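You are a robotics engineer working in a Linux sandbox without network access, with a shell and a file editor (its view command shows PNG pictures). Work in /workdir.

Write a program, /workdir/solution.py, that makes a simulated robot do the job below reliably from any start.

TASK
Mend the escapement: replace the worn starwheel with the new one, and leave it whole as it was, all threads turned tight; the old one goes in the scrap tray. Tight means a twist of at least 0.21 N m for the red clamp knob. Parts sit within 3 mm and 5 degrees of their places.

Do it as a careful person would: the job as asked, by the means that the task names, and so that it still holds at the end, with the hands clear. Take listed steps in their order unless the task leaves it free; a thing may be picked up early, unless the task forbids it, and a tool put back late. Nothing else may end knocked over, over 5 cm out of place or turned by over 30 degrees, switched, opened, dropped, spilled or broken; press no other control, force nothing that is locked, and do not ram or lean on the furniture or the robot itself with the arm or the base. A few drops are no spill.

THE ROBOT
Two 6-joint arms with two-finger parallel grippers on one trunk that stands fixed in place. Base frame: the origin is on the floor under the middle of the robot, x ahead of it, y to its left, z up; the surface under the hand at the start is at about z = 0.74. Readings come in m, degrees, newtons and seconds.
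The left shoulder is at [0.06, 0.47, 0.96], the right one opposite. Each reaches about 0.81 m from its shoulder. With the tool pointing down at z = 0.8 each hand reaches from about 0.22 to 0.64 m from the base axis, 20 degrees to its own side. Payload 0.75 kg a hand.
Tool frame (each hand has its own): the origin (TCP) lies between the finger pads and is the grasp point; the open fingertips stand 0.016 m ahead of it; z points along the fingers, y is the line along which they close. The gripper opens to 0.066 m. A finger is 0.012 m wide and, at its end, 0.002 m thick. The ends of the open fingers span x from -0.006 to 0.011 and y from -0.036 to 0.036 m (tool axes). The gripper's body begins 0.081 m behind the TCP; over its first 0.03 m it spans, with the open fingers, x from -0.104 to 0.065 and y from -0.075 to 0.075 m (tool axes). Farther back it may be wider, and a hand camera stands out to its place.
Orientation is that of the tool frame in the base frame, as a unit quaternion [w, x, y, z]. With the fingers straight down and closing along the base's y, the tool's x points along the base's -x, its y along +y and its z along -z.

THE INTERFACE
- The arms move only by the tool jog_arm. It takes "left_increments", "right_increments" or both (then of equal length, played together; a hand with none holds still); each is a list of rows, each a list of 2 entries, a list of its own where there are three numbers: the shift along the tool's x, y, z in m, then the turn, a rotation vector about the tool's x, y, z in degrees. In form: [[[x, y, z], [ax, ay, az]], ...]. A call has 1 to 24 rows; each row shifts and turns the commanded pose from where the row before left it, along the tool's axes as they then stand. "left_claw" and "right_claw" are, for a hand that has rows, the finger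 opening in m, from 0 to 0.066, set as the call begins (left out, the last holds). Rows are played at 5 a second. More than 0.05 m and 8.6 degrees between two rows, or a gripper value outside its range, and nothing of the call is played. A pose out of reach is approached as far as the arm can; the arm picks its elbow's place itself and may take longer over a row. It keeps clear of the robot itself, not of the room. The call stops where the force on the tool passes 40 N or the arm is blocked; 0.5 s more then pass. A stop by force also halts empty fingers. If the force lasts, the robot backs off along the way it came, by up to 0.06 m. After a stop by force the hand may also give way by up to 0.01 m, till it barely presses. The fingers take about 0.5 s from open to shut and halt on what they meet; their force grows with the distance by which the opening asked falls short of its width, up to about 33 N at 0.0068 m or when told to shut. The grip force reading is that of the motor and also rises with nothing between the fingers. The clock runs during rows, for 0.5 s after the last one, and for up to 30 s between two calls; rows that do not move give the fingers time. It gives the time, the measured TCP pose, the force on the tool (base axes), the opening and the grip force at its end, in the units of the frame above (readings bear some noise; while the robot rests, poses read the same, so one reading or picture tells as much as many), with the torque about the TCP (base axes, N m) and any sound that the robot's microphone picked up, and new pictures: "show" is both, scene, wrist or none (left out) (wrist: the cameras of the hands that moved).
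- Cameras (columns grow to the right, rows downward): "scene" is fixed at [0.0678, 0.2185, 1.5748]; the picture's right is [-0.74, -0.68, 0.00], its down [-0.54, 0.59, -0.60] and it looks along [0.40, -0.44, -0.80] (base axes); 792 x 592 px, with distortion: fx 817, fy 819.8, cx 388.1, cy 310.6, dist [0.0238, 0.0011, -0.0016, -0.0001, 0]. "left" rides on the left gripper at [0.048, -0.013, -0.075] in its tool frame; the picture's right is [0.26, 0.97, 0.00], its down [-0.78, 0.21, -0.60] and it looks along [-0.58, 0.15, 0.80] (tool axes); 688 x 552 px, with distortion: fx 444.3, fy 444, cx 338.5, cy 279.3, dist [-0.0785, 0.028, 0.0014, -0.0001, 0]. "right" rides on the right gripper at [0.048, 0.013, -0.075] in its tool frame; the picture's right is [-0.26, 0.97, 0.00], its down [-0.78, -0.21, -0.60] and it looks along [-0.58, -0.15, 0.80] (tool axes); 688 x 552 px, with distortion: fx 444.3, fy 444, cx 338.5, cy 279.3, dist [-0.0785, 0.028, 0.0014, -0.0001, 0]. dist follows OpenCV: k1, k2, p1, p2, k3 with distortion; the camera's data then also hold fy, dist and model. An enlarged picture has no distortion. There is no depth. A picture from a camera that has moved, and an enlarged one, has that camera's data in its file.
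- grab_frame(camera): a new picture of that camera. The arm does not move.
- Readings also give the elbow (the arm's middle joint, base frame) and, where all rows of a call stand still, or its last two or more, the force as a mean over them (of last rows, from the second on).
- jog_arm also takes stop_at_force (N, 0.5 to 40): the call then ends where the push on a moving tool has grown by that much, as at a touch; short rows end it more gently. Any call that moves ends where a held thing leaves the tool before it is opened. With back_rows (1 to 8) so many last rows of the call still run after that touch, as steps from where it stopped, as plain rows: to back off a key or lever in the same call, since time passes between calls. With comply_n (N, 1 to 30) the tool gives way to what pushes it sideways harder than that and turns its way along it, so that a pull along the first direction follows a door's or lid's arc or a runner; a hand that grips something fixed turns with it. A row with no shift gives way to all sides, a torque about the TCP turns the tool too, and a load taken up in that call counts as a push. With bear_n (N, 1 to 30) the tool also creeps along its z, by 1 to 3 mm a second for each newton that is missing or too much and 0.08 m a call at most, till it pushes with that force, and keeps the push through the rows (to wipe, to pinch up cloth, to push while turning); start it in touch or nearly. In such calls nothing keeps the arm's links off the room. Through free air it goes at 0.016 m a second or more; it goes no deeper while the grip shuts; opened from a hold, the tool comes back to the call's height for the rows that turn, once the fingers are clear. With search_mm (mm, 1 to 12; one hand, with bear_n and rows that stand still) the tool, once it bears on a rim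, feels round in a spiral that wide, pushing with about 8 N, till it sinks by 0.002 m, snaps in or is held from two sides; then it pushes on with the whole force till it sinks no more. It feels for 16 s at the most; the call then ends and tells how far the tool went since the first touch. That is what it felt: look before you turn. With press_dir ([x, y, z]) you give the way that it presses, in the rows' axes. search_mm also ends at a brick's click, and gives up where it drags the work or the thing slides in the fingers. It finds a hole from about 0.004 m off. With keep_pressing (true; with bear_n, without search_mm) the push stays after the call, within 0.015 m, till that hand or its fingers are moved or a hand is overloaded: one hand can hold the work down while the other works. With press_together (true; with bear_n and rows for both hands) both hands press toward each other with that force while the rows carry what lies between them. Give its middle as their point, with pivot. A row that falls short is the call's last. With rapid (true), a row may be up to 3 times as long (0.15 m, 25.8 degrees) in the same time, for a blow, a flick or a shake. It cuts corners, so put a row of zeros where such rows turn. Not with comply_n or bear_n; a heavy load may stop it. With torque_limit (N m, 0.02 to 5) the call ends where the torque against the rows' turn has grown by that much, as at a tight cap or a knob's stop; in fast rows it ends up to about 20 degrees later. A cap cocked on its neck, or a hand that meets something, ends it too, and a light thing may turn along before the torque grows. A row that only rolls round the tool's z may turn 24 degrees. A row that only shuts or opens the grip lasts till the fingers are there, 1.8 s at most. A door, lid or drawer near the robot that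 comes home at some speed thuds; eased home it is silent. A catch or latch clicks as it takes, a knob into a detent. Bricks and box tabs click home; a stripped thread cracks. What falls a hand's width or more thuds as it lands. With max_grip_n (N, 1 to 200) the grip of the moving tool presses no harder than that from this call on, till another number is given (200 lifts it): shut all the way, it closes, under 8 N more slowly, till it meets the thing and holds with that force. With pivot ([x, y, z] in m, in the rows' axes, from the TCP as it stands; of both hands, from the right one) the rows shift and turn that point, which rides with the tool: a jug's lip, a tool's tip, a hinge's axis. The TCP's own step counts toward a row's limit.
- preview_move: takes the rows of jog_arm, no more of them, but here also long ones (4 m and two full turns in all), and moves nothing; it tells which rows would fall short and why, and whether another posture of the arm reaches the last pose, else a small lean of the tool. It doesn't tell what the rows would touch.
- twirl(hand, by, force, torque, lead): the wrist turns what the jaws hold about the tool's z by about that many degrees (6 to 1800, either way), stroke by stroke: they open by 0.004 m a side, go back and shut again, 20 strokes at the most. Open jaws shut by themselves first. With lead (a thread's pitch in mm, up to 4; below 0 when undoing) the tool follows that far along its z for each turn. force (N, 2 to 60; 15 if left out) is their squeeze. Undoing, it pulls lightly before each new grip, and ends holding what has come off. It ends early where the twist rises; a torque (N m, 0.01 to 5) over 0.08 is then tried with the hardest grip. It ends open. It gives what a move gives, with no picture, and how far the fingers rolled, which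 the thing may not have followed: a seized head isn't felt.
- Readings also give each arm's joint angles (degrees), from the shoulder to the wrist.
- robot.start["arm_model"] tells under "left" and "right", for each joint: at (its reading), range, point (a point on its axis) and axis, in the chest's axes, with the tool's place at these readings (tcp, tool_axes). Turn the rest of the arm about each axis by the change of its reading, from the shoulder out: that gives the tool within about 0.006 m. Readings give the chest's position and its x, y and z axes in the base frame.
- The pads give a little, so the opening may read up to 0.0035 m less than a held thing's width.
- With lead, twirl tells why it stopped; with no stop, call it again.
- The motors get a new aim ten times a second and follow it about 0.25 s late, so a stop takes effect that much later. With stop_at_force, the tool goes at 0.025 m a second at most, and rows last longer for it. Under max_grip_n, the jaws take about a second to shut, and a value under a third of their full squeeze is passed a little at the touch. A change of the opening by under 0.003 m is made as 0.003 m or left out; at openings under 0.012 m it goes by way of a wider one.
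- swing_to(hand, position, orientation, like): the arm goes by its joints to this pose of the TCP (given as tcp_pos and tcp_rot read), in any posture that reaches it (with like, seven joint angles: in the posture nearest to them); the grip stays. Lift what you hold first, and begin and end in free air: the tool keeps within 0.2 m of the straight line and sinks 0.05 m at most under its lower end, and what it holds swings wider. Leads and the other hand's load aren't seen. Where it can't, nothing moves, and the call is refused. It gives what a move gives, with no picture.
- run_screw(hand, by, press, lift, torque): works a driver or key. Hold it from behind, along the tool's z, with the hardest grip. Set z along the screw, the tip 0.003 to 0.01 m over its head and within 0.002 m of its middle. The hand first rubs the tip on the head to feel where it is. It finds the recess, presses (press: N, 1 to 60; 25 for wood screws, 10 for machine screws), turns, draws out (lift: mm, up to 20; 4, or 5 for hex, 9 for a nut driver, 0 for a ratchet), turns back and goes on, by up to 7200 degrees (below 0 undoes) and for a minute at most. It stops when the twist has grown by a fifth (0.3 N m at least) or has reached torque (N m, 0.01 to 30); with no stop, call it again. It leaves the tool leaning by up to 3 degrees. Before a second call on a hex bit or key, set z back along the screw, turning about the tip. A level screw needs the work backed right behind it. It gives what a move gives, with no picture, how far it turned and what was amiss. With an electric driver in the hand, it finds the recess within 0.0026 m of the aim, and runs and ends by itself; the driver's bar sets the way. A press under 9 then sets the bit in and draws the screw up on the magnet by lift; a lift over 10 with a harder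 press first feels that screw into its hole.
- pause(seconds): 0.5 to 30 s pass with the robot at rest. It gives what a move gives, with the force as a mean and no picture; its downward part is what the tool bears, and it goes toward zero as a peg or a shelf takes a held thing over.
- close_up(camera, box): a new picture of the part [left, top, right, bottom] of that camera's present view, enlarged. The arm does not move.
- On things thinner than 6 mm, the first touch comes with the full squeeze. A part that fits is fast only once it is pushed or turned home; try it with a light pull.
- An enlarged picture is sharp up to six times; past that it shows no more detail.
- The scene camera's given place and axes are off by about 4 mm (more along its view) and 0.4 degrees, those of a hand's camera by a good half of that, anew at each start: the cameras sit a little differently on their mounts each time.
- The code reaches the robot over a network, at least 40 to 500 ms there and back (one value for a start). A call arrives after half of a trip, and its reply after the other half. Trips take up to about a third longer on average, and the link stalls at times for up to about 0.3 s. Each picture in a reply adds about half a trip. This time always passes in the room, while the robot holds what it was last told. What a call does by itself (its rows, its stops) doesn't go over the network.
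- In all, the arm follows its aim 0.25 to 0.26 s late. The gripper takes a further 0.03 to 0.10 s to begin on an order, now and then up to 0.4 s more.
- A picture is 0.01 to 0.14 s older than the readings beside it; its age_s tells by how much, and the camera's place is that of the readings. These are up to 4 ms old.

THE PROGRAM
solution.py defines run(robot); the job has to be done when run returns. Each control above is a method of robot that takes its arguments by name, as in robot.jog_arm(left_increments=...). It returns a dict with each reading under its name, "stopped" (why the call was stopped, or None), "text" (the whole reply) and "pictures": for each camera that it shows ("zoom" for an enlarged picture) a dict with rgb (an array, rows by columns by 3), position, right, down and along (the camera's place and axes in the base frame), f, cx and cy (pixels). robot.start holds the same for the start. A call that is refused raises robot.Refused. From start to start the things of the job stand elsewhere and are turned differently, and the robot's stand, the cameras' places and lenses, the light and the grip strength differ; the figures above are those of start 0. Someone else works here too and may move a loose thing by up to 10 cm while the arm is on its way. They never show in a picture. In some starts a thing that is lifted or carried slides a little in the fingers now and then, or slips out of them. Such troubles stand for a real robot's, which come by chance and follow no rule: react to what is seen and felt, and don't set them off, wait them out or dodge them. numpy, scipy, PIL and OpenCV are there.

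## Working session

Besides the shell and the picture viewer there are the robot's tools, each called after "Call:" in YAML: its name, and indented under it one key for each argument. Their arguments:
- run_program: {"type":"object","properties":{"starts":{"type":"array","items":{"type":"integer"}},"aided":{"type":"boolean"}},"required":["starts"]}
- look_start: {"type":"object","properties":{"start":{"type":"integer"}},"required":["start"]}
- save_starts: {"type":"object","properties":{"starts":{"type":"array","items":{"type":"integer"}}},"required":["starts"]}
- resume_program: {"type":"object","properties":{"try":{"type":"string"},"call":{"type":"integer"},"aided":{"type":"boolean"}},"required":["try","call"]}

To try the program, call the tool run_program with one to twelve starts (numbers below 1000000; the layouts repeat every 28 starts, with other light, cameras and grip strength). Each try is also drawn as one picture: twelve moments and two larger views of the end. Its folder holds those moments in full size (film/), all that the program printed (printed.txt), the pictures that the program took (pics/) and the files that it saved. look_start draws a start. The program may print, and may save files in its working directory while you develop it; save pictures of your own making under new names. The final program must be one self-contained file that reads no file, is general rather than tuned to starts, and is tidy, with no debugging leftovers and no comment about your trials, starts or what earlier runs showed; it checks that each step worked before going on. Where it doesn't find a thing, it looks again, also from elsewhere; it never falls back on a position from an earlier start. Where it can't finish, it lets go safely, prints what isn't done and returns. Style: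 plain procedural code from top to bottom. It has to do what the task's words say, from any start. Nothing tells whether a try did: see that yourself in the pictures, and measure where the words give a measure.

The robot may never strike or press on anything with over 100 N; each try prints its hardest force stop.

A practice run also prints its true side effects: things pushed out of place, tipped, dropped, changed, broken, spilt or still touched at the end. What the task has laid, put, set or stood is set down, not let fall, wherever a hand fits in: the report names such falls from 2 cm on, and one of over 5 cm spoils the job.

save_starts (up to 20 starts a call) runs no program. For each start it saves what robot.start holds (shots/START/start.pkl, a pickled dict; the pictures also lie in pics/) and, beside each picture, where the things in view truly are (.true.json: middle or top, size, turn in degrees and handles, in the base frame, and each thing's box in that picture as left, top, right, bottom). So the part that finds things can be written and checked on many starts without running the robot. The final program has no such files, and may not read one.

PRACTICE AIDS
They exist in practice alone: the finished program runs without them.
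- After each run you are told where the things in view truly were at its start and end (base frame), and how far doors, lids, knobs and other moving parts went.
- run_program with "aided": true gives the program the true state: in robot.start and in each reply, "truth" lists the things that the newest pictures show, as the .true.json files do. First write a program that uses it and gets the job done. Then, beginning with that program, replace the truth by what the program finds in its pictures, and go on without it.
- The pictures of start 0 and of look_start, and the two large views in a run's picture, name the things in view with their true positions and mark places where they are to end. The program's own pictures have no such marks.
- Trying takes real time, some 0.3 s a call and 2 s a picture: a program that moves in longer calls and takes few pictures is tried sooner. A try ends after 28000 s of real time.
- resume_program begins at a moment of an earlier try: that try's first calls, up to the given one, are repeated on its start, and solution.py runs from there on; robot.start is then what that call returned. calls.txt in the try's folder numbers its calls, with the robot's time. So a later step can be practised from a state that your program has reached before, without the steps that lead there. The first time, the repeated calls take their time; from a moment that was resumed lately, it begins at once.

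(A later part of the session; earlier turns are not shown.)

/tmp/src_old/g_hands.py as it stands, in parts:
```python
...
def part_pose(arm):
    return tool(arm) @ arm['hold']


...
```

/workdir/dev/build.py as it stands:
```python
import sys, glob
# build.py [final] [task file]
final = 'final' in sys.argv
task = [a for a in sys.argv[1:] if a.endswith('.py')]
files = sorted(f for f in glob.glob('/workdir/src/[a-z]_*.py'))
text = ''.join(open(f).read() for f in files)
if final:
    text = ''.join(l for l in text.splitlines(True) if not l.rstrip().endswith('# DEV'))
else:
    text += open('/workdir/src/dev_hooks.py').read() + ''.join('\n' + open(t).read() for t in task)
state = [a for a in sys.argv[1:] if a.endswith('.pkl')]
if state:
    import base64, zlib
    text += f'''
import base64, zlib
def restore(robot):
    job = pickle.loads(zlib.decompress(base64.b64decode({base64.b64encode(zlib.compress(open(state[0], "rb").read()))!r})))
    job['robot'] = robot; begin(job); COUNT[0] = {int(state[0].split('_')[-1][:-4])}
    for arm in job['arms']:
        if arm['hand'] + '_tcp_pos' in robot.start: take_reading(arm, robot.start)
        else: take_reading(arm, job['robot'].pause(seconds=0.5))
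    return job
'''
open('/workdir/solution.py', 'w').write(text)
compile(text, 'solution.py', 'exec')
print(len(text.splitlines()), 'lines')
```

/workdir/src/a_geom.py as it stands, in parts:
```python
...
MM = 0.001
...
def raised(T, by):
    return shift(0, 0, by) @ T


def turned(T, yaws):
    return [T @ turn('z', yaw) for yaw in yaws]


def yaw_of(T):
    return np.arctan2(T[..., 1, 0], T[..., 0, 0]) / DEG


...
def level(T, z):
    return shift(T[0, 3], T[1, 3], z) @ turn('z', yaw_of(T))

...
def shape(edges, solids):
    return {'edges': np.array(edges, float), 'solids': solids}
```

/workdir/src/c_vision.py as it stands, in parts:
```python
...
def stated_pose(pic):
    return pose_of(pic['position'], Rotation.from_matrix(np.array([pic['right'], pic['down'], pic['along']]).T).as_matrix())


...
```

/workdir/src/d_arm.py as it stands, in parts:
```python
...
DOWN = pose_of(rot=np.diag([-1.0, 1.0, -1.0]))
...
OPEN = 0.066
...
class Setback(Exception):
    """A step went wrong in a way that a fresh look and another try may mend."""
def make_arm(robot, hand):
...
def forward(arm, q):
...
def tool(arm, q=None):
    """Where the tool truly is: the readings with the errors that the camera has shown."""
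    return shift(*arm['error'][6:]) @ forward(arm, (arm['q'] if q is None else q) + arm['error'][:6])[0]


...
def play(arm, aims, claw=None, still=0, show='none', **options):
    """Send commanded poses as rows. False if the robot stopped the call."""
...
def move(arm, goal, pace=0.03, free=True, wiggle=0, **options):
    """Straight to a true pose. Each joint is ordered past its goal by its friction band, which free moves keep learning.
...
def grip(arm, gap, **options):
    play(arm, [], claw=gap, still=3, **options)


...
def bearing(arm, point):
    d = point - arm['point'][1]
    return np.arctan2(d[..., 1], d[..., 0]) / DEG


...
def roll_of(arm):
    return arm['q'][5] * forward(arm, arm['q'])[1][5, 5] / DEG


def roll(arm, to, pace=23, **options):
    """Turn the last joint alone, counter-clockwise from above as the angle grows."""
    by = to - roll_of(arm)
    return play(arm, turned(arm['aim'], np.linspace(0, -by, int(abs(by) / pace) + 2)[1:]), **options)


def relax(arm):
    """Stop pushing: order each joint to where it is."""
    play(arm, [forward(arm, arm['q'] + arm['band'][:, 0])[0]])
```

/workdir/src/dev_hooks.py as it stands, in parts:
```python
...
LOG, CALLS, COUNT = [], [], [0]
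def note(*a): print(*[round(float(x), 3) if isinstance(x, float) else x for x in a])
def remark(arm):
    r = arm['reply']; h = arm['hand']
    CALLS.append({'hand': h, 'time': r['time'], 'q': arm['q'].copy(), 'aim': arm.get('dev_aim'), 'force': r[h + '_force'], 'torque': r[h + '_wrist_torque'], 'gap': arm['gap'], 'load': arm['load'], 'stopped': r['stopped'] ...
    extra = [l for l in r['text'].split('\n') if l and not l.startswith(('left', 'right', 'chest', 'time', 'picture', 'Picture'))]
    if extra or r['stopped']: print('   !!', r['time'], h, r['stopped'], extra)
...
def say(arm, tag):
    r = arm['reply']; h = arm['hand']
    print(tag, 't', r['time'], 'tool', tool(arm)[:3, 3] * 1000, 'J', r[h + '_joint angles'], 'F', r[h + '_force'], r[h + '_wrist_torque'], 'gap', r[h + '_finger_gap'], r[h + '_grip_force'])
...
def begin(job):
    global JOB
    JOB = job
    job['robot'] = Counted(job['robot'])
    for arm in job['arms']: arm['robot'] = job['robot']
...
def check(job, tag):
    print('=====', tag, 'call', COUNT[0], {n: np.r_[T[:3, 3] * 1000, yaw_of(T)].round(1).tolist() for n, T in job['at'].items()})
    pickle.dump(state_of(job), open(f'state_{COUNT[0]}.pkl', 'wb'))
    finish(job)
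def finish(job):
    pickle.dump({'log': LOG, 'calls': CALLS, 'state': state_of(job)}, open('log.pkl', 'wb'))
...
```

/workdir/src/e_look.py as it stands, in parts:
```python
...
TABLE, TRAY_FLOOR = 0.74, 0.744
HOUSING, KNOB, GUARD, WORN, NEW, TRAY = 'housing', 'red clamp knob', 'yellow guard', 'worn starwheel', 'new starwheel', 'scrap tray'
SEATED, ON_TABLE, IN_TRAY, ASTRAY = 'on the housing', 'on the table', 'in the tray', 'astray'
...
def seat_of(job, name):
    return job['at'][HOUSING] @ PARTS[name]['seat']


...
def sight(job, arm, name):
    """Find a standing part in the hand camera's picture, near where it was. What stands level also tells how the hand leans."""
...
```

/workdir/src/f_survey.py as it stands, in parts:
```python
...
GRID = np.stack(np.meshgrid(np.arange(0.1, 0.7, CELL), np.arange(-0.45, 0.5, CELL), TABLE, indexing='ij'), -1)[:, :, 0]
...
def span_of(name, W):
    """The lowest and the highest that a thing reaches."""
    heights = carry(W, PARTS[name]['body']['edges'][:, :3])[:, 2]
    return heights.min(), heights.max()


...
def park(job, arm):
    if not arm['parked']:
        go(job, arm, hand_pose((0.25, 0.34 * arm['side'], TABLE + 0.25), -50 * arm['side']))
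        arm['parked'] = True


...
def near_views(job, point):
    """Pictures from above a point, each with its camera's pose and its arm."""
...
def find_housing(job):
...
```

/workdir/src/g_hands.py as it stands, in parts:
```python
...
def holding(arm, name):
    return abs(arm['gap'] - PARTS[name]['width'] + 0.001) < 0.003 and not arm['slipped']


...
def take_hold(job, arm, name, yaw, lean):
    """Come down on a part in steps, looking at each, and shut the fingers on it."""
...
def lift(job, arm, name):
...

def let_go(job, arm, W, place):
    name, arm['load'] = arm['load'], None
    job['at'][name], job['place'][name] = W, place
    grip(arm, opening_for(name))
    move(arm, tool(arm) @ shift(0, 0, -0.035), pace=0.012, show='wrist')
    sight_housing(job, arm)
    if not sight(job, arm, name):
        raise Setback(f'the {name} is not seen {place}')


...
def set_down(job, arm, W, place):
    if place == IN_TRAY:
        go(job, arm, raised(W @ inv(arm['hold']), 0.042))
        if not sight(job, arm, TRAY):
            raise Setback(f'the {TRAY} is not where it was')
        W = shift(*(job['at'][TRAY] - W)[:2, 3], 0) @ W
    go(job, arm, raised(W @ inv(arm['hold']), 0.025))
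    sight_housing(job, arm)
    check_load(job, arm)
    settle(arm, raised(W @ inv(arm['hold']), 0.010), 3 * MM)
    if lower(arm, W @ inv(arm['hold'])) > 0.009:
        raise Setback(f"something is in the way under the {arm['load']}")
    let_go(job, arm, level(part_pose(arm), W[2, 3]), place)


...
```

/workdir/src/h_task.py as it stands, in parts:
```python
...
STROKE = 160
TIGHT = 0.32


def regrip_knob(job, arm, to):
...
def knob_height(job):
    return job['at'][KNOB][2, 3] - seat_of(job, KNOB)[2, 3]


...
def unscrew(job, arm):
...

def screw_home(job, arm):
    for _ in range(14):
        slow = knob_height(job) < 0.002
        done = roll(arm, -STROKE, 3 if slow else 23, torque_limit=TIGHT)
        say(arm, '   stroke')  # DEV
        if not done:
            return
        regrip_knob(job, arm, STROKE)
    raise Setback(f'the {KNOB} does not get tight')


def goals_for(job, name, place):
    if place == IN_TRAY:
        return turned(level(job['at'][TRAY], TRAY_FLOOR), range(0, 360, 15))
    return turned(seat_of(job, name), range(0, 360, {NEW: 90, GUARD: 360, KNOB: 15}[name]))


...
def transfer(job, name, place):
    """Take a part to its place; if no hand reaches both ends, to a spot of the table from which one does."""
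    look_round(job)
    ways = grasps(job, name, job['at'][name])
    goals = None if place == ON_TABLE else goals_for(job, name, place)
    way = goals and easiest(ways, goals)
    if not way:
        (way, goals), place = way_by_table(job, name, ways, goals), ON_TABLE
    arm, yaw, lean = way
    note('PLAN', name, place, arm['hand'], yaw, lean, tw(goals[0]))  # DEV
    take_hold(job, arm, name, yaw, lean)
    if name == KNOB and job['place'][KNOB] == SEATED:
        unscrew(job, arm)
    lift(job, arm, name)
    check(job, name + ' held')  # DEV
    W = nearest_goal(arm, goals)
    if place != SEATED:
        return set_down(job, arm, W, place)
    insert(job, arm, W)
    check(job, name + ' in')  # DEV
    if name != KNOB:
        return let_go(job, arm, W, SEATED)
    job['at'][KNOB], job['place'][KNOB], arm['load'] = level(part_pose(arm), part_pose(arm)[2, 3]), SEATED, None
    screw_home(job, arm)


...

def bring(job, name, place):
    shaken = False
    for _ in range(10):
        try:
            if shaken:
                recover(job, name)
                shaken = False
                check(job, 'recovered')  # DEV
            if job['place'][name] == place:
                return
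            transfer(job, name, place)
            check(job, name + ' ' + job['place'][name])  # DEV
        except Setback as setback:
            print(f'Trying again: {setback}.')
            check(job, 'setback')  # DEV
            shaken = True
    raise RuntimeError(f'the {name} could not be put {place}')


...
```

Call:
resume_program:
  try: "009_start0"
  call: 199
  aided: true

```text
start 0: the program ran to its end; ended at 545 s after 106 calls; force stops 0; side effects: es knob is still touched; picture: runs/010_start0/film.png
truly, at the start (base frame, m): new starwheel middle [0.46, 0.106, 0.755], turned -98.0 degrees; yellow guard middle [0.44, -0.03, 0.779], turned -90.0 degrees; red clamp knob middle [0.44, -0.074, 0.797], turned -90.0 degrees; worn starwheel middle [0.44, -0.03, 0.781], turned -90.0 degrees; scrap top [0.462, -0.225, 0.744], turned -118.0 degrees; scrap tray middle [0.462, -0.225, 0.754], turned -118.0 degrees; blue gripper unit middle [0.529, -0.515, 0.765], turned 98.0 degrees; black star knob middle [0.62, -0.515, 0.75], turned -90.0 degrees; leaflet middle [0.744, -0.121, 0.873], turned -76.0 degrees; blue gripper unit middle [0.531, -0.615, 0.765], turned -82.0 degrees; red clamp bar middle [0.62, -0.61, 0.746], turned -95.0 degrees
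truly, at the end (base frame, m): new starwheel middle [0.44, -0.03, 0.781], turned -90.0 degrees; yellow guard middle [0.44, -0.03, 0.78], turned -90.0 degrees; red clamp knob middle [0.44, -0.074, 0.798], turned 56.0 degrees; worn starwheel middle [0.468, -0.228, 0.759], turned -107.0 degrees; scrap top [0.462, -0.225, 0.744], turned -118.0 degrees; scrap tray middle [0.462, -0.225, 0.754], turned -118.0 degrees; leaflet middle [0.744, -0.121, 0.873], turned -76.0 degrees
.8 94 
   knob height [0.46 0.06 3.36]
      miss [0.88 0.91 1.16] [ 0.24 -0.23  0.05]
      miss [-0.94 -1.28 -0.44] [-0.23  0.22  0.03]
      miss [-0.43  0.11 -0.93] [0.14 0.12 0.36]
   gripped t 503.3 tool [443.22 -79.85 812.99] J [46.2, 49.1, 0.0, 60.0, -0.4, 70.8, -159.8] F [5.6, 6.2, 0.1] [-0.41, -0.05, -0.04] gap 0.0275 33.1
   stroke t 506.9 tool [442.22 -79.35 812.1 ] J [46.3, 49.0, 0.0, 60.4, -0.2, 70.3, 159.2] F [3.1, 3.8, -3.7] [-0.07, 0.17, 0.02] gap 0.0275 32.9
   see 513.2 housing [-0.18 -0.19 -0.26 -0.01 -0.    0.09] 0.96 98 
   see 513.2 red clamp knob [-0.02  0.01 -0.96  0.   -0.02 41.2 ] 0.87 102 
   knob height [0.48 0.07 2.39]
      miss [-0.02  0.24 -0.66] [ 0.17 -0.16 -0.12]
   gripped t 517.0 tool [443.13 -80.16 811.55] J [46.2, 49.5, 0.0, 59.7, -0.3, 71.0, -160.0] F [-5.6, -4.7, 0.9] [0.08, -0.06, 0.01] gap 0.0268 33.0
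   stroke t 520.8 tool [442.84 -79.26 810.55] J [46.2, 49.5, 0.0, 59.8, -0.3, 70.7, 159.5] F [-0.7, 0.0, 2.5] [0.06, 0.24, 0.03] gap 0.0268 32.2
   see 526.8 housing [ 0.19  0.04 -0.03  0.08  0.02 -0.1 ] 0.95 95 
   see 526.8 red clamp knob [-0.17  0.   -0.58 -0.   -0.05 42.35] 0.81 95 
   knob height [0.46 0.24 1.82]
      miss [-0.12  0.06 -0.72] [ 0.15 -0.09  0.01]
   gripped t 530.7 tool [442.8  -79.71 811.24] J [46.2, 49.4, 0.0, 59.9, -0.3, 70.7, -159.8] F [1.9, 3.6, -0.1] [0.06, 0.08, 0.03] gap 0.0268 33.6
   stroke t 534.4 tool [442.2  -79.12 810.74] J [46.2, 49.2, 0.0, 60.4, -0.1, 70.2, 159.2] F [3.8, 3.9, -2.0] [-0.1, 0.1, -0.02] gap 0.0266 32.5
   see 540.7 housing [-0.02  0.26  0.02  0.06 -0.01  0.01] 0.94 95 
   see 540.7 red clamp knob [-0.03  0.   -0.98 -0.   -0.02 40.8 ] 0.87 102 
   knob height [0.44 0.25 0.83]
      miss [-0.06 -0.13 -1.03] [-0.29  0.13  0.09]
   gripped t 544.5 tool [443.22 -80.01 810.27] J [46.1, 49.1, 0.0, 60.6, -0.2, 69.8, -159.6] F [-2.2, -1.1, 2.3] [-0.08, 0.05, -0.01] gap 0.0275 33.0
===== near call 305 {'housing': [442.4, -36.1, 740.0, 0.2], 'scrap tray': [466.6, -235.5, 740.0, 60.6], 'worn starwheel': [466.4, -234.9, 744.0, -14.1], 'new starwheel': [442.4, -35.6, 766.7, 90.0], 'yellow guard': [442.4, -36.1, 774.0, 0.2], 'red clamp knob': [443.0, -79.9, 785.8, 1.7]}
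===== red clamp knob on the housing call 305 {'housing': [442.4, -36.1, 740.0, 0.2], 'scrap tray': [466.6, -235.5, 740.0, 60.6], 'worn starwheel': [466.4, -234.9, 744.0, -14.1], 'new starwheel': [442.4, -35.6, 766.7, 90.0], 'yellow guard': [442.4, -36.1, 774.0, 0.2], 'red clamp knob': [443.0, -79.9, 785.8, 1.7]}
```

```bash
cd /workdir && cut -c1-200 runs/010_start0/printed.txt | grep -v "^      miss" | head -130
```

```text
   see 342.3 housing [ 0.71 -0.98 -0.2  -0.01  0.09  0.27] 0.98 82 
   see 342.3 held yellow guard [-0.    0.05 -0.08 -0.02 -0.06  0.01] 0.98 162 
   see 347.6 housing [-0.1   0.06 -0.16  0.04  0.04  0.08] 1.0 78 
   see 347.6 held yellow guard [-0.   -0.02  0.04 -0.04 -0.01 -0.02] 0.98 162 
   hover [ 0.81 24.94] [ 0.66  0.46 24.94  0.02 -0.2  -0.  ]
   see 350.8 housing [-0.02 -0.11  0.11  0.   -0.01  0.03] 1.0 78 
   see 350.8 held yellow guard [-0.    0.    0.   -0.01  0.01  0.  ] 0.98 162 
   hover [ 0.57 24.22] [-0.25 -0.33 24.22  0.02 -0.18  0.28]
      down 21.3 [ 1.66  0.67 21.77  0.34  0.06 -0.32] [-5.7, -5.9, -1.4]
      down 18.3 [ 0.57 -0.05 19.02 -0.06 -0.12  0.05] [-2.9, -3.0, -1.3]
      down 15.3 [ 0.1   0.47 16.07  0.32  0.11  0.16] [-3.1, -4.0, -0.4]
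      down 12.3 [ 0.09 -0.06 11.13 -0.12 -0.05 -0.22] [-6.2, -5.8, -1.5]
      down 9.3 [-0.4  -0.66  4.98  0.24  0.17  0.03] [1.9, 2.8, -0.5]
      down 6.3 [ 0.57  0.34  7.57  0.23 -0.09  0.15] [-4.9, -6.8, 0.1]
      down 3.3 [ 0.28  0.01  3.86  0.11 -0.11  0.11] [-1.8, -2.3, -0.1]
      down 0.3 [ 0.77  0.32  0.47  0.14 -0.02  0.14] [-0.6, -1.5, 3.3]
      down -2.7 [ 0.8   0.26  0.19  0.29 -0.16  0.14] [-3.4, -3.8, 4.6]
      down -5.7 [ 0.97  0.32  0.07  0.11 -0.    0.13] [-1.2, -1.9, 12.8]
   see 373.0 housing [ 0.28 -0.06  0.05  0.05 -0.02 -0.03] 0.97 111 
   see 373.0 held yellow guard [-0.02 -0.12  0.04  0.06  0.08  0.02] 0.99 144 
   stopped [0.38 0.29 0.16 0.13 0.1  0.19]
   see 376.4 housing [ 0.09  0.33  0.65  0.08 -0.05  0.05] 0.96 224 
   see 376.4 yellow guard [ 0.41  0.36  0.14 -0.08  0.02  0.17] 0.99 157 
   spot scrap tray [ 463.88 -231.5   742.52   -0.57   -0.16   61.88] 0.883 106
   spot red clamp knob [332.72 -36.23 738.25   0.2   -0.27  11.59] 0.795 97
   spot red clamp knob [696.23 -24.87 736.8    0.32   0.09  35.25] 0.465 60
PLAN red clamp knob on the housing right 57.894 0 [442.53 -80.19 785.     0.     0.     0.18]
   mount right [-3.01  1.13  2.88  0.14 -0.06 -0.16] 0.806 116
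   see 388.9 housing [-0.12 -1.28 -1.21  0.16 -0.6   0.04] 0.95 194 
   see 388.9 red clamp knob [ 0.16 -0.03  0.63  0.29  0.14 -0.33] 0.99 109 
   see 392.2 housing [ 0.64 -0.13  0.21  0.04 -0.13  0.03] 0.9 136 
   see 392.2 red clamp knob [-0.14  0.3   0.54  0.14  0.16 71.4 ] 0.99 110 
   see 395.4 housing [ 0.14  0.09  0.16 -0.01 -0.05  0.03] 0.9 112 
   see 395.4 red clamp knob [ 0.19  0.28  0.48  0.09 -0.08  0.45] 0.96 109 
   gripped t 404.8 tool [331.45 -37.34 764.04] J [58.6, 46.9, 0.0, 74.9, -0.8, 58.5, -0.6] F [-0.1, 1.0, 0.4] [0.06, 0.0, -0.03] gap 0.0266 32.9
   lifted t 405.8 tool [331.04 -37.54 767.03] J [58.6, 46.5, 0.0, 74.9, -0.8, 59.0, -0.7] F [2.3, 3.2, -2.4] [0.07, -0.01, 0.0] gap 0.0266 32.7
   lifted t 407.0 tool [331.63 -36.64 777.4 ] J [58.6, 45.5, 0.0, 74.7, -0.8, 60.0, -0.7] F [2.9, 3.6, -2.7] [-0.02, 0.02, 0.01] gap 0.0266 33.2
   see 408.1 housing [ 0.29 -0.13  0.06  0.01 -0.01 -0.02] 0.88 95 
   see 408.1 held red clamp knob [0.01 0.72 0.69 0.1  0.02 0.05] 0.84 89 
===== red clamp knob held call 239 {'housing': [442.4, -36.1, 740.0, 0.2], 'scrap tray': [466.6, -235.5, 740.0, 60.6], 'worn starwheel': [466.4, -234.9, 744.0, -14.1], 'new starwheel': [442.4, -35.6, 
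   see 412.3 housing [-2.    1.34  0.36 -0.09  0.25  0.05] 0.95 197 
   see 412.3 held red clamp knob [ 0.03  0.46 -1.81  1.76  0.09  0.46] 0.79 85 
   see 421.0 housing [ 0.51  0.05  0.07  0.01  0.05 -0.09] 0.99 193 
   see 421.0 held red clamp knob [-0.1   0.15 -0.05  0.49  0.22  0.05] 0.81 87 
   hover [ 0.91 13.52] [ 0.48 -0.77 13.52  1.75  0.1   0.11]
   see 429.7 housing [-0.27 -0.22 -0.12 -0.06  0.06  0.  ] 0.99 192 
   see 429.7 held red clamp knob [0.01 0.07 0.05 0.09 0.   0.03] 0.8 86 
   hover [ 0.88 11.95] [ 0.02  0.88 11.95  2.24  0.01  0.13]
   see 432.9 housing [-0.1   0.25  0.19  0.    0.    0.02] 1.0 195 
   see 432.9 held red clamp knob [-0.02 -0.03 -0.02 -0.03  0.03 -0.08] 0.79 85 
   hover [ 0.13 12.93] [ 0.05 -0.12 12.93  2.36  0.03 -0.14]
      down 10.3 [-0.16  0.37 10.63  2.32  0.04  0.24] [-1.2, -1.0, 0.0]
      down 7.3 [-0.21 -0.38  7.74  2.21  0.12 -0.  ] [-3.0, -4.6, 1.4]
      down 4.3 [-0.35 -0.56  7.44  2.11  0.13  0.08] [-0.9, -1.6, 11.3]
      down 1.3 [-0.35 -0.59  7.24  2.05  0.13  0.18] [-2.1, -2.3, 13.9]
   see 443.4 housing [ 0.11 -0.3  -0.12 -0.04  0.01 -0.02] 0.99 192 
   see 443.4 held red clamp knob [ 0.04  0.26 -0.95  2.43 -0.13 -1.2 ] 0.77 83 
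   stopped [ 0.07 -0.08  6.78  4.54  0.03 -0.97]
===== red clamp knob in call 260 {'housing': [442.4, -36.1, 740.0, 0.2], 'scrap tray': [466.6, -235.5, 740.0, 60.6], 'worn starwheel': [466.4, -234.9, 744.0, -14.1], 'new starwheel': [442.4, -35.6, 76
   stroke t 446.1 tool [442.87 -79.72 818.09] J [46.3, 48.8, 0.0, 59.6, -0.4, 71.8, 159.2] F [2.0, 2.5, 0.5] [-0.15, 0.15, -0.02] gap 0.0266 32.7
   see 452.4 housing [ 1.07  0.9   0.08  0.2  -0.15 -0.03] 0.94 97 
   see 452.4 red clamp knob [ -0.37  -0.11  -0.9   -0.    -0.03 -17.25] 0.87 109 
   knob height [ 0.34 -0.08  5.88]
   gripped t 456.3 tool [443.14 -79.86 814.97] J [46.2, 49.1, 0.0, 59.7, -0.5, 71.1, -160.3] F [-1.4, -1.4, 2.6] [-0.12, 0.05, 0.04] gap 0.0273 32.9
   stroke t 459.9 tool [442.45 -79.25 813.98] J [46.2, 49.2, 0.0, 59.7, -0.1, 71.1, 159.3] F [2.2, 2.3, -0.2] [0.03, 0.2, -0.01] gap 0.0273 32.8
   see 466.2 housing [-0.2  -0.01 -0.16  0.03 -0.02  0.05] 0.86 96 
   see 466.2 red clamp knob [-0.09 -0.   -0.96 -0.02 -0.02 38.16] 0.83 97 
   knob height [ 0.38 -0.16  4.92]
   gripped t 470.0 tool [442.73 -80.21 813.66] J [46.2, 49.2, 0.0, 59.8, -0.3, 71.1, -160.2] F [1.0, 2.0, 7.5] [-0.12, 0.15, 0.0] gap 0.0273 32.8
   stroke t 473.6 tool [442.42 -80.   812.66] J [46.3, 49.3, 0.0, 59.7, -0.4, 71.2, 159.3] F [1.2, 0.8, 1.6] [-0.01, 0.42, 0.03] gap 0.0273 33.0
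   see 480.0 housing [-0.16  0.06  0.05  0.06  0.    0.03] 0.95 93 
   see 480.0 red clamp knob [ 0.04 -0.22 -0.66  0.04  0.02 41.26] 0.85 104 
   knob height [0.43 0.06 4.27]
   gripped t 485.6 tool [443.36 -79.89 813.06] J [46.2, 49.2, 0.0, 59.9, -0.4, 70.8, -160.0] F [0.4, -0.4, 0.4] [0.2, 0.0, -0.06] gap 0.0266 32.7
   stroke t 489.3 tool [442.56 -79.69 812.46] J [46.2, 49.2, 0.0, 60.0, -0.2, 70.7, 159.3] F [2.2, 2.1, -1.8] [0.15, 0.22, 0.03] gap 0.0266 33.3
   see 495.6 housing [ 0.29  0.05  0.32  0.07 -0.04 -0.  ] 0.96 97 
   see 495.6 red clamp knob [-0.03  0.01 -0.91 -0.01  0.01 40.93] 0.8 94 
   knob height [0.46 0.06 3.36]
   gripped t 503.3 tool [443.22 -79.85 812.99] J [46.2, 49.1, 0.0, 60.0, -0.4, 70.8, -159.8] F [5.6, 6.2, 0.1] [-0.41, -0.05, -0.04] gap 0.0275 33.1
   stroke t 506.9 tool [442.22 -79.35 812.1 ] J [46.3, 49.0, 0.0, 60.4, -0.2, 70.3, 159.2] F [3.1, 3.8, -3.7] [-0.07, 0.17, 0.02] gap 0.0275 32.9
   see 513.2 housing [-0.18 -0.19 -0.26 -0.01 -0.    0.09] 0.96 98 
   see 513.2 red clamp knob [-0.02  0.01 -0.96  0.   -0.02 41.2 ] 0.87 102 
   knob height [0.48 0.07 2.39]
   gripped t 517.0 tool [443.13 -80.16 811.55] J [46.2, 49.5, 0.0, 59.7, -0.3, 71.0, -160.0] F [-5.6, -4.7, 0.9] [0.08, -0.06, 0.01] gap 0.0268 33.0
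   stroke t 520.8 tool [442.84 -79.26 810.55] J [46.2, 49.5, 0.0, 59.8, -0.3, 70.7, 159.5] F [-0.7, 0.0, 2.5] [0.06, 0.24, 0.03] gap 0.0268 32.2
   see 526.8 housing [ 0.19  0.04 -0.03  0.08  0.02 -0.1 ] 0.95 95 
   see 526.8 red clamp knob [-0.17  0.   -0.58 -0.   -0.05 42.35] 0.81 95 
   knob height [0.46 0.24 1.82]
   gripped t 530.7 tool [442.8  -79.71 811.24] J [46.2, 49.4, 0.0, 59.9, -0.3, 70.7, -159.8] F [1.9, 3.6, -0.1] [0.06, 0.08, 0.03] gap 0.0268 33.6
   stroke t 534.4 tool [442.2  -79.12 810.74] J [46.2, 49.2, 0.0, 60.4, -0.1, 70.2, 159.2] F [3.8, 3.9, -2.0] [-0.1, 0.1, -0.02] gap 0.0266 32.5
   see 540.7 housing [-0.02  0.26  0.02  0.06 -0.01  0.01] 0.94 95 
   see 540.7 red clamp knob [-0.03  0.   -0.98 -0.   -0.02 40.8 ] 0.87 102 
   knob height [0.44 0.25 0.83]
   gripped t 544.5 tool [443.22 -80.01 810.27] J [46.1, 49.1, 0.0, 60.6, -0.2, 69.8, -159.6] F [-2.2, -1.1, 2.3] [-0.08, 0.05, -0.01] gap 0.0275 33.0
===== near call 305 {'housing': [442.4, -36.1, 740.0, 0.2], 'scrap tray': [466.6, -235.5, 740.0, 60.6], 'worn starwheel': [466.4, -234.9, 744.0, -14.1], 'new starwheel': [442.4, -35.6, 766.7, 90.0], '
===== red clamp knob on the housing call 305 {'housing': [442.4, -36.1, 740.0, 0.2], 'scrap tray': [466.6, -235.5, 740.0, 60.6], 'worn starwheel': [466.4, -234.9, 744.0, -14.1], 'new starwheel': [442.
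```

View /workdir/runs/010_start0/film.png

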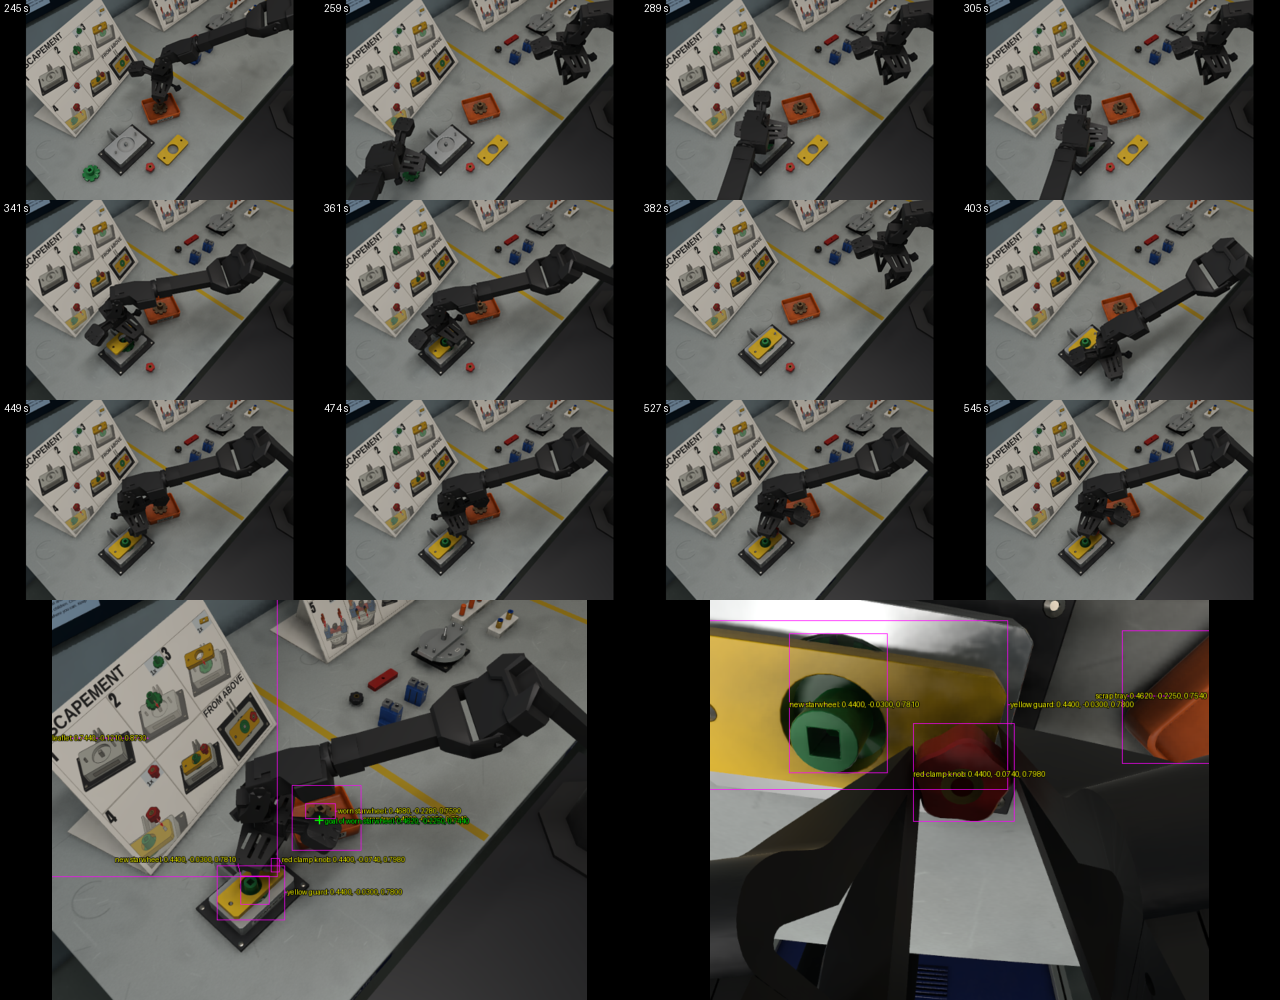

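```bash
cd /workdir && cat > /tmp/exp3.py <<'E'
def run(robot):
    job = restore(robot)
    arm = job['arms'][1]
    def rep(tag):
        r = arm['reply']; print(tag, round(roll_of(arm), 1), 'aim', round(float(yaw_of(arm['aim'] @ DOWN) - yaw_of(forward(arm, arm['q'])[0] @ DOWN)), 1), r['right_wrist_torque'], r['right_force'], r['right_finger_gap'], r['stopped'])
    for stroke in range(2):
        for k in range(40):
            if roll_of(arm) < -160: break
            big = abs(arm['reply']['right_wrist_torque'][2]) < 0.09
            play(arm, turned(arm['aim'], [3, 6, 9, 12] if big else [2]), still=2); rep('s')
            if abs(arm['reply']['right_wrist_torque'][2]) > 0.5: break
        else: break
        if roll_of(arm) > -160: break
        regrip_knob(job, arm, 160)
    check(job, 'tight')
    regrip_knob(job, arm, 100)
    check(job, 'again')
    roll(arm, 40, 2, torque_limit=0.3); rep('limit .3')
    print(arm['reply']['text'])
    relax(arm); grip(arm, 0.043); move(arm, raised(tool(arm), 0.04))
E
python dev/build.py /tmp/exp3.py runs/010_start0/state_305.pkl
```

```text
1281 lines
```

Call:
resume_program:
  try: "010_start0"
  call: 305
  aided: true

```text
start 0: the program ran to its end; ended at 608 s after 38 calls; force stops 0; side effects: none; picture: runs/011_start0/film.png
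truly, at the start (base frame, m): new starwheel middle [0.46, 0.106, 0.755], turned -98.0 degrees; yellow guard middle [0.44, -0.03, 0.779], turned -90.0 degrees; red clamp knob middle [0.44, -0.074, 0.797], turned -90.0 degrees; worn starwheel middle [0.44, -0.03, 0.781], turned -90.0 degrees; scrap top [0.462, -0.225, 0.744], turned -118.0 degrees; scrap tray middle [0.462, -0.225, 0.754], turned -118.0 degrees; blue gripper unit middle [0.529, -0.515, 0.765], turned 98.0 degrees; black star knob middle [0.62, -0.515, 0.75], turned -90.0 degrees; leaflet middle [0.744, -0.121, 0.873], turned -76.0 degrees; blue gripper unit middle [0.531, -0.615, 0.765], turned -82.0 degrees; red clamp bar middle [0.62, -0.61, 0.746], turned -95.0 degrees
truly, at the end (base frame, m): new starwheel middle [0.44, -0.03, 0.781], turned -90.0 degrees; yellow guard middle [0.441, -0.03, 0.779], turned -90.0 degrees; red clamp knob middle [0.44, -0.074, 0.797], turned -81.0 degrees; worn starwheel middle [0.468, -0.228, 0.759], turned -107.0 degrees; scrap top [0.462, -0.225, 0.744], turned -118.0 degrees; scrap tray middle [0.462, -0.225, 0.754], turned -118.0 degrees; leaflet middle [0.744, -0.121, 0.873], turned -76.0 degrees
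 -3.2 [-0.07, -0.11, 0.48] [-1.3, -2.3, 3.4] 0.0266 None
s 9.2 aim -3.4 [0.21, 0.14, 0.46] [-2.0, -2.8, 3.4] 0.0266 None
s 7.6 aim -3.7 [0.02, -0.15, 0.52] [-1.2, -1.9, 3.0] 0.0266 None
===== tight call 333 {'housing': [442.4, -36.1, 740.0, 0.2], 'scrap tray': [466.6, -235.5, 740.0, 60.6], 'worn starwheel': [466.4, -234.9, 744.0, -14.1], 'new starwheel': [442.4, -35.6, 766.7, 90.0], 'yellow guard': [442.4, -36.1, 774.0, 0.2], 'red clamp knob': [443.0, -79.9, 785.8, 1.7]}
   see 596.8 housing [ 0.24 -0.89  0.02 -0.15 -0.09  0.03] 0.97 236 
   see 596.8 red clamp knob [-0.21 -0.56 -0.53  0.08  0.03  6.88] 0.87 98 
   knob height [ 0.24 -0.31  0.3 ]
      miss [1.22 0.79 1.16] [ 0.13 -0.29 -0.05]
      miss [-0.89 -0.4  -0.13] [-0.05  0.15 -0.11]
   gripped t 602.7 tool [443.35 -80.6  808.93] J [46.1, 49.3, 0.0, 60.5, -0.6, 70.1, -100.2] F [2.3, 1.9, 1.8] [-0.12, 0.18, -0.02] gap 0.0266 33.3
===== again call 339 {'housing': [442.4, -36.1, 740.0, 0.2], 'scrap tray': [466.6, -235.5, 740.0, 60.6], 'worn starwheel': [466.4, -234.9, 744.0, -14.1], 'new starwheel': [442.4, -35.6, 766.7, 90.0], 'yellow guard': [442.4, -36.1, 774.0, 0.2], 'red clamp knob': [442.8, -80.5, 785.3, 8.5]}
   !! 604.2 right stopped in row 4 (right hand): the torque grew by the amount asked; the commanded pose is now the measured one ['stopped in row 4 (right hand): the torque grew by the amount asked; the commanded pose is now the measured one']
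limit .3 97.9 aim 0.0 [-0.01, 0.11, -0.17] [1.2, 1.4, 0.7] 0.0266 stopped in row 4 (right hand): the torque grew by the amount asked; the commanded pose is now the measured one
time: 604.2
left_tcp_pos: [0.2473, 0.353, 0.9946]
left_tcp_rot: [0.004, 0.423, 0.906, 0.01]
left_force: [-0.4, 0.6, 0.6]
left_wrist_torque: [-0.02, -0.02, 0.02]
left_finger_gap: 0.0359
left_grip_force: 0.1
left_joint angles: [33.0, -25.1, 0.0, 127.1, -1.2, 77.8, -16.8]
left_elbow: [-0.0011, 0.51, 1.2572]
right_tcp_pos: [0.4419, -0.0756, 0.8091]
right_tcp_rot: [0.002, 0.952, -0.306, 0.006]
right_force: [1.2, 1.4, 0.7]
right_wrist_torque: [-0.01, 0.11, -0.17]
right_finger_gap: 0.0266
right_grip_force: 33.5
right_joint angles: [46.2, 49.3, 0.0, 60.6, -0.8, 70.0, -97.9]
right_elbow: [0.2441, -0.2779, 1.111]
right joints allow a turn about the tool's z of: [270.0, -70.0]
chest position: [-0.0, -0.0, 0.9602]
chest axes: [[1.0, 0.0, 0.0], [0.0, 1.0, 0.0], [0.0, 0.0, 1.0]]
stopped in row 4 (right hand): the torque grew by the amount asked; the commanded pose is now the measured one
```

```bash
cd /workdir && cut -c1-120 runs/011_start0/printed.txt | head -32
```

```text
s 148.3 aim -0.1 [0.32, -0.07, 0.03] [-5.4, -5.1, 0.8] 0.0275 None
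s 136.3 aim -0.1 [0.02, 0.17, 0.05] [-0.7, -0.8, 6.0] 0.0275 None
s 124.4 aim -0.2 [0.08, 0.04, 0.02] [-1.2, -0.4, 6.7] 0.0275 None
s 112.6 aim -0.5 [0.05, 0.02, 0.05] [-1.8, -1.3, 6.0] 0.0275 None
s 100.2 aim -0.1 [0.12, -0.06, 0.05] [-5.3, -4.9, 5.6] 0.0275 None
s 88.4 aim -0.3 [0.22, -0.05, 0.03] [-5.0, -6.5, 7.0] 0.0275 None
s 76.3 aim -0.2 [0.21, -0.12, 0.03] [-6.6, -5.7, 5.1] 0.0275 None
s 64.3 aim -0.2 [0.19, -0.18, 0.06] [-5.7, -4.9, 4.7] 0.0275 None
s 52.6 aim -0.5 [0.15, -0.09, 0.12] [-4.6, -4.4, 2.5] 0.0275 None
s 50.9 aim -0.9 [0.09, 0.0, 0.08] [-5.6, -4.0, 3.3] 0.0275 None
s 39.3 aim -1.4 [0.12, 0.15, 0.26] [-7.7, -7.4, 2.6] 0.0275 None
s 37.6 aim -1.7 [0.11, 0.09, 0.21] [-7.8, -7.4, 2.6] 0.0275 None
s 35.7 aim -1.8 [0.13, 0.13, 0.25] [-8.0, -8.2, 3.0] 0.0275 None
s 33.8 aim -1.9 [0.11, 0.14, 0.24] [-6.8, -7.7, 2.0] 0.0273 None
s 31.5 aim -1.6 [0.07, 0.07, 0.25] [-6.3, -6.3, 1.6] 0.0273 None
s 29.8 aim -1.9 [-0.14, -0.11, 0.26] [-3.1, -2.6, 3.9] 0.0273 None
s 27.4 aim -1.5 [-0.02, 0.18, 0.2] [-3.0, -2.5, 3.4] 0.0271 None
s 25.1 aim -1.2 [-0.07, 0.19, 0.18] [0.3, 0.4, 3.9] 0.0268 None
s 23.4 aim -1.6 [-0.06, 0.17, 0.18] [0.3, 0.5, 6.1] 0.0268 None
s 21.9 aim -2.1 [-0.27, 0.05, 0.27] [0.7, 0.5, 6.5] 0.0266 None
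s 20.0 aim -2.2 [0.19, -0.08, 0.28] [-4.4, -3.7, 1.3] 0.0266 None
s 18.3 aim -2.4 [-0.02, 0.21, 0.3] [-0.5, 0.7, 5.7] 0.0266 None
s 16.6 aim -2.7 [-0.19, 0.08, 0.39] [-0.1, 0.7, 5.5] 0.0266 None
s 14.7 aim -2.9 [-0.08, 0.21, 0.39] [-0.9, 0.0, 6.6] 0.0266 None
s 12.9 aim -3.0 [-0.25, 0.04, 0.42] [1.3, 1.1, 7.6] 0.0266 None
s 11.1 aim -3.2 [-0.07, -0.11, 0.48] [-1.3, -2.3, 3.4] 0.0266 None
s 9.2 aim -3.4 [0.21, 0.14, 0.46] [-2.0, -2.8, 3.4] 0.0266 None
s 7.6 aim -3.7 [0.02, -0.15, 0.52] [-1.2, -1.9, 3.0] 0.0266 None
===== tight call 333 {'housing': [442.4, -36.1, 740.0, 0.2], 'scrap tray': [466.6, -235.5, 740.0, 60.6], 'worn starwheel
   see 596.8 housing [ 0.24 -0.89  0.02 -0.15 -0.09  0.03] 0.97 236 
   see 596.8 red clamp knob [-0.21 -0.56 -0.53  0.08  0.03  6.88] 0.87 98 
   knob height [ 0.24 -0.31  0.3 ]
```

```bash
cd /workdir && python - <<'E'
def sub(path, old, new, count=1):
    s=open(path).read(); assert old in s, (path, old); open(path,'w').write(s.replace(old,new,count))
s=open('src/h_task.py').read()
a=s.index('def screw_home'); b=s.index('def goals_for')
s=s[:a]+'''def twist_on(arm):
    return arm['reply'][arm['hand'] + '_wrist_torque'][2]


def tighten(arm):
    """Turn on in short steps while reading the twist; gives the most that it reached."""
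    peak, loaded = 0, 0
    while peak < FIRM and loaded < 40 and roll_of(arm) > -STROKE:
        slack = twist_on(arm) < 0.1
        play(arm, turned(arm['aim'], [3, 6] if slack and peak < 0.1 else [2]), still=2)
        peak, loaded = max(peak, twist_on(arm)), loaded + (not slack)
        note('      twist', roll_of(arm), twist_on(arm), arm['gap'])  # DEV
    return peak


def screw_home(job, arm):
    """Stroke by stroke, the camera following the knob down its thread, until it is tight on the guard."""
    for stroke in range(14):
        height = knob_height(job)
        if stroke > 3 and height > 0.006:
            break
        if height > 0.005:
            play(arm, [raised(arm['aim'], -0.002)])
        free = roll(arm, -STROKE, 6 if height < 0.0016 else 23, torque_limit=0.15)
        say(arm, '   stroke')  # DEV
        peak = 0 if free else tighten(arm)
        if peak > ENOUGH:
            relax(arm)
            let_go(job, arm, KNOB, raised(seat_of(job, KNOB), max(0, height - 0.0005)), SEATED)
            note('   TIGHT', peak, knob_height(job) / MM)  # DEV
            job['tight'] = knob_height(job) < 0.0015
            if job['tight']:
                return print(f'The {KNOB} was turned tight with {peak:.2f} N m.')
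            take_hold(job, arm, KNOB, bearing(arm, job['at'][KNOB][:3, 3]), 0)
            break
        regrip_knob(job, arm, STROKE)
    unscrew(job, arm)
    lift(job, arm, KNOB)
    raise Setback(f'the {KNOB} did not run down its thread')


'''+s[b:]
s=s.replace("TIGHT = 0.32\n","FIRM, ENOUGH = 0.38, 0.30\n")
s=s.replace('''    if name == KNOB and job['place'][KNOB] == SEATED:
        unscrew(job, arm)
''','''    if name == KNOB and job['place'][KNOB] == SEATED:
        if place == SEATED:
            return screw_home(job, arm)
        job['tight'] = False
        unscrew(job, arm)
''')
s=s.replace("return let_go(job, arm, W, SEATED)","return let_go(job, arm, name, W, SEATED)")
s=s.replace("            if job['place'][name] == place:\n","            if done(job, name, place):\n")
s=s.replace('''def bring(job, name, place):''','''def done(job, name, place):
    return job['place'].get(name) == place and ((name, place) != (KNOB, SEATED) or job['tight'])


def bring(job, name, place):''')
s=s[:s.index('STEPS = ')]+'''def inspect(job):
    unseen = [NEW, GUARD, KNOB]
    for _, _, arm in near_views(job, job['at'][HOUSING][:3, 3]):
        unseen = [name for name in unseen if not sight(job, arm, name)]
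        if not unseen:
            return
    raise RuntimeError(f"the {' and the '.join(unseen)} could not be seen in place")


def withdraw(job, arm):
    """Whatever is still held is lowered until it rests; then the hand opens and goes aside."""
    if arm['load'] and holding(arm, arm['load']):
        drop = span_of(arm['load'], part_pose(arm))[0] - TABLE + 0.008
        move(arm, raised(tool(arm), -drop), pace=0.005, free=False, stop_at_force=15)
    arm['load'] = None
    if not arm['parked']:
        grip(arm, min(OPEN, arm['gap'] + 0.014))
        move(arm, raised(tool(arm), 0.03), pace=0.012)
        park(job, arm)


STEPS = [(KNOB, ON_TABLE), (GUARD, ON_TABLE), (WORN, IN_TRAY), (NEW, SEATED), (GUARD, SEATED), (KNOB, SEATED)]


def run(robot):
    job = {'robot': robot, 'arms': [make_arm(robot, hand) for hand in ('left', 'right')], 'at': {}, 'tight': True,
           'place': {KNOB: SEATED, GUARD: SEATED, WORN: SEATED, NEW: ON_TABLE, TRAY: ON_TABLE},
           'scene': stated_pose(robot.start['pictures']['scene']), 'table': np.zeros(GRID.shape[:2], bool)}
    begin(job)  # DEV
    try:
        find_housing(job)
        for name, place in STEPS:
            bring(job, name, place)
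        inspect(job)
        print('The escapement is mended.')
    except (Setback, RuntimeError, robot.Refused) as trouble:
        print(f'Stopped: {trouble}.')
        for name, place in STEPS[2:]:
            if not done(job, name, place):
                print(f"Not done: the {name} is not {'tight ' * (name == KNOB)}{place}.")
    for arm in sorted(job['arms'], key=lambda arm: arm['parked']):
        try:
            withdraw(job, arm)
        except (Setback, robot.Refused) as trouble:
            print(f"The {arm['hand']} hand could not be taken aside: {trouble}.")
    finish(job)  # DEV
'''
open('src/h_task.py','w').write(s)
sub('src/g_hands.py','''def let_go(job, arm, W, place):
    name, arm['load'] = arm['load'], None
    job['at'][name], job['place'][name] = W, place
''','''def let_go(job, arm, name, W, place):
    job['at'][name], job['place'][name], arm['load'] = W, place, None
''')
sub('src/g_hands.py',"let_go(job, arm, level(part_pose(arm), W[2, 3]), place)","let_go(job, arm, arm['load'], level(part_pose(arm), W[2, 3]), place)")
sub('src/dev_hooks.py',"'stopped': r['stopped']})","'stopped': r['stopped'], 'truth': r.get('truth')})")
sub('src/dev_hooks.py',"if l and not l.startswith(('left', 'right', 'chest', 'time', 'picture', 'Picture'))]","if l and not l.startswith(('left', 'right', 'chest', 'time', 'picture', 'Picture', 'stopped', 'truth'))]")
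sub('src/dev_hooks.py',"print('=====', tag, 'call', COUNT[0], {n: np.r_[T[:3, 3] * 1000, yaw_of(T)].round(1).tolist() for n, T in job['at'].items()})","print('=====', tag, 'call', COUNT[0], ' '.join(f\"{n.split()[0]}:{T[0,3]*1000:.0f},{T[1,3]*1000:.0f},{T[2,3]*1000:.0f},{yaw_of(T):.0f}\" for n, T in job['at'].items()))")
E
python dev/build.py
```

```text
1321 lines
```

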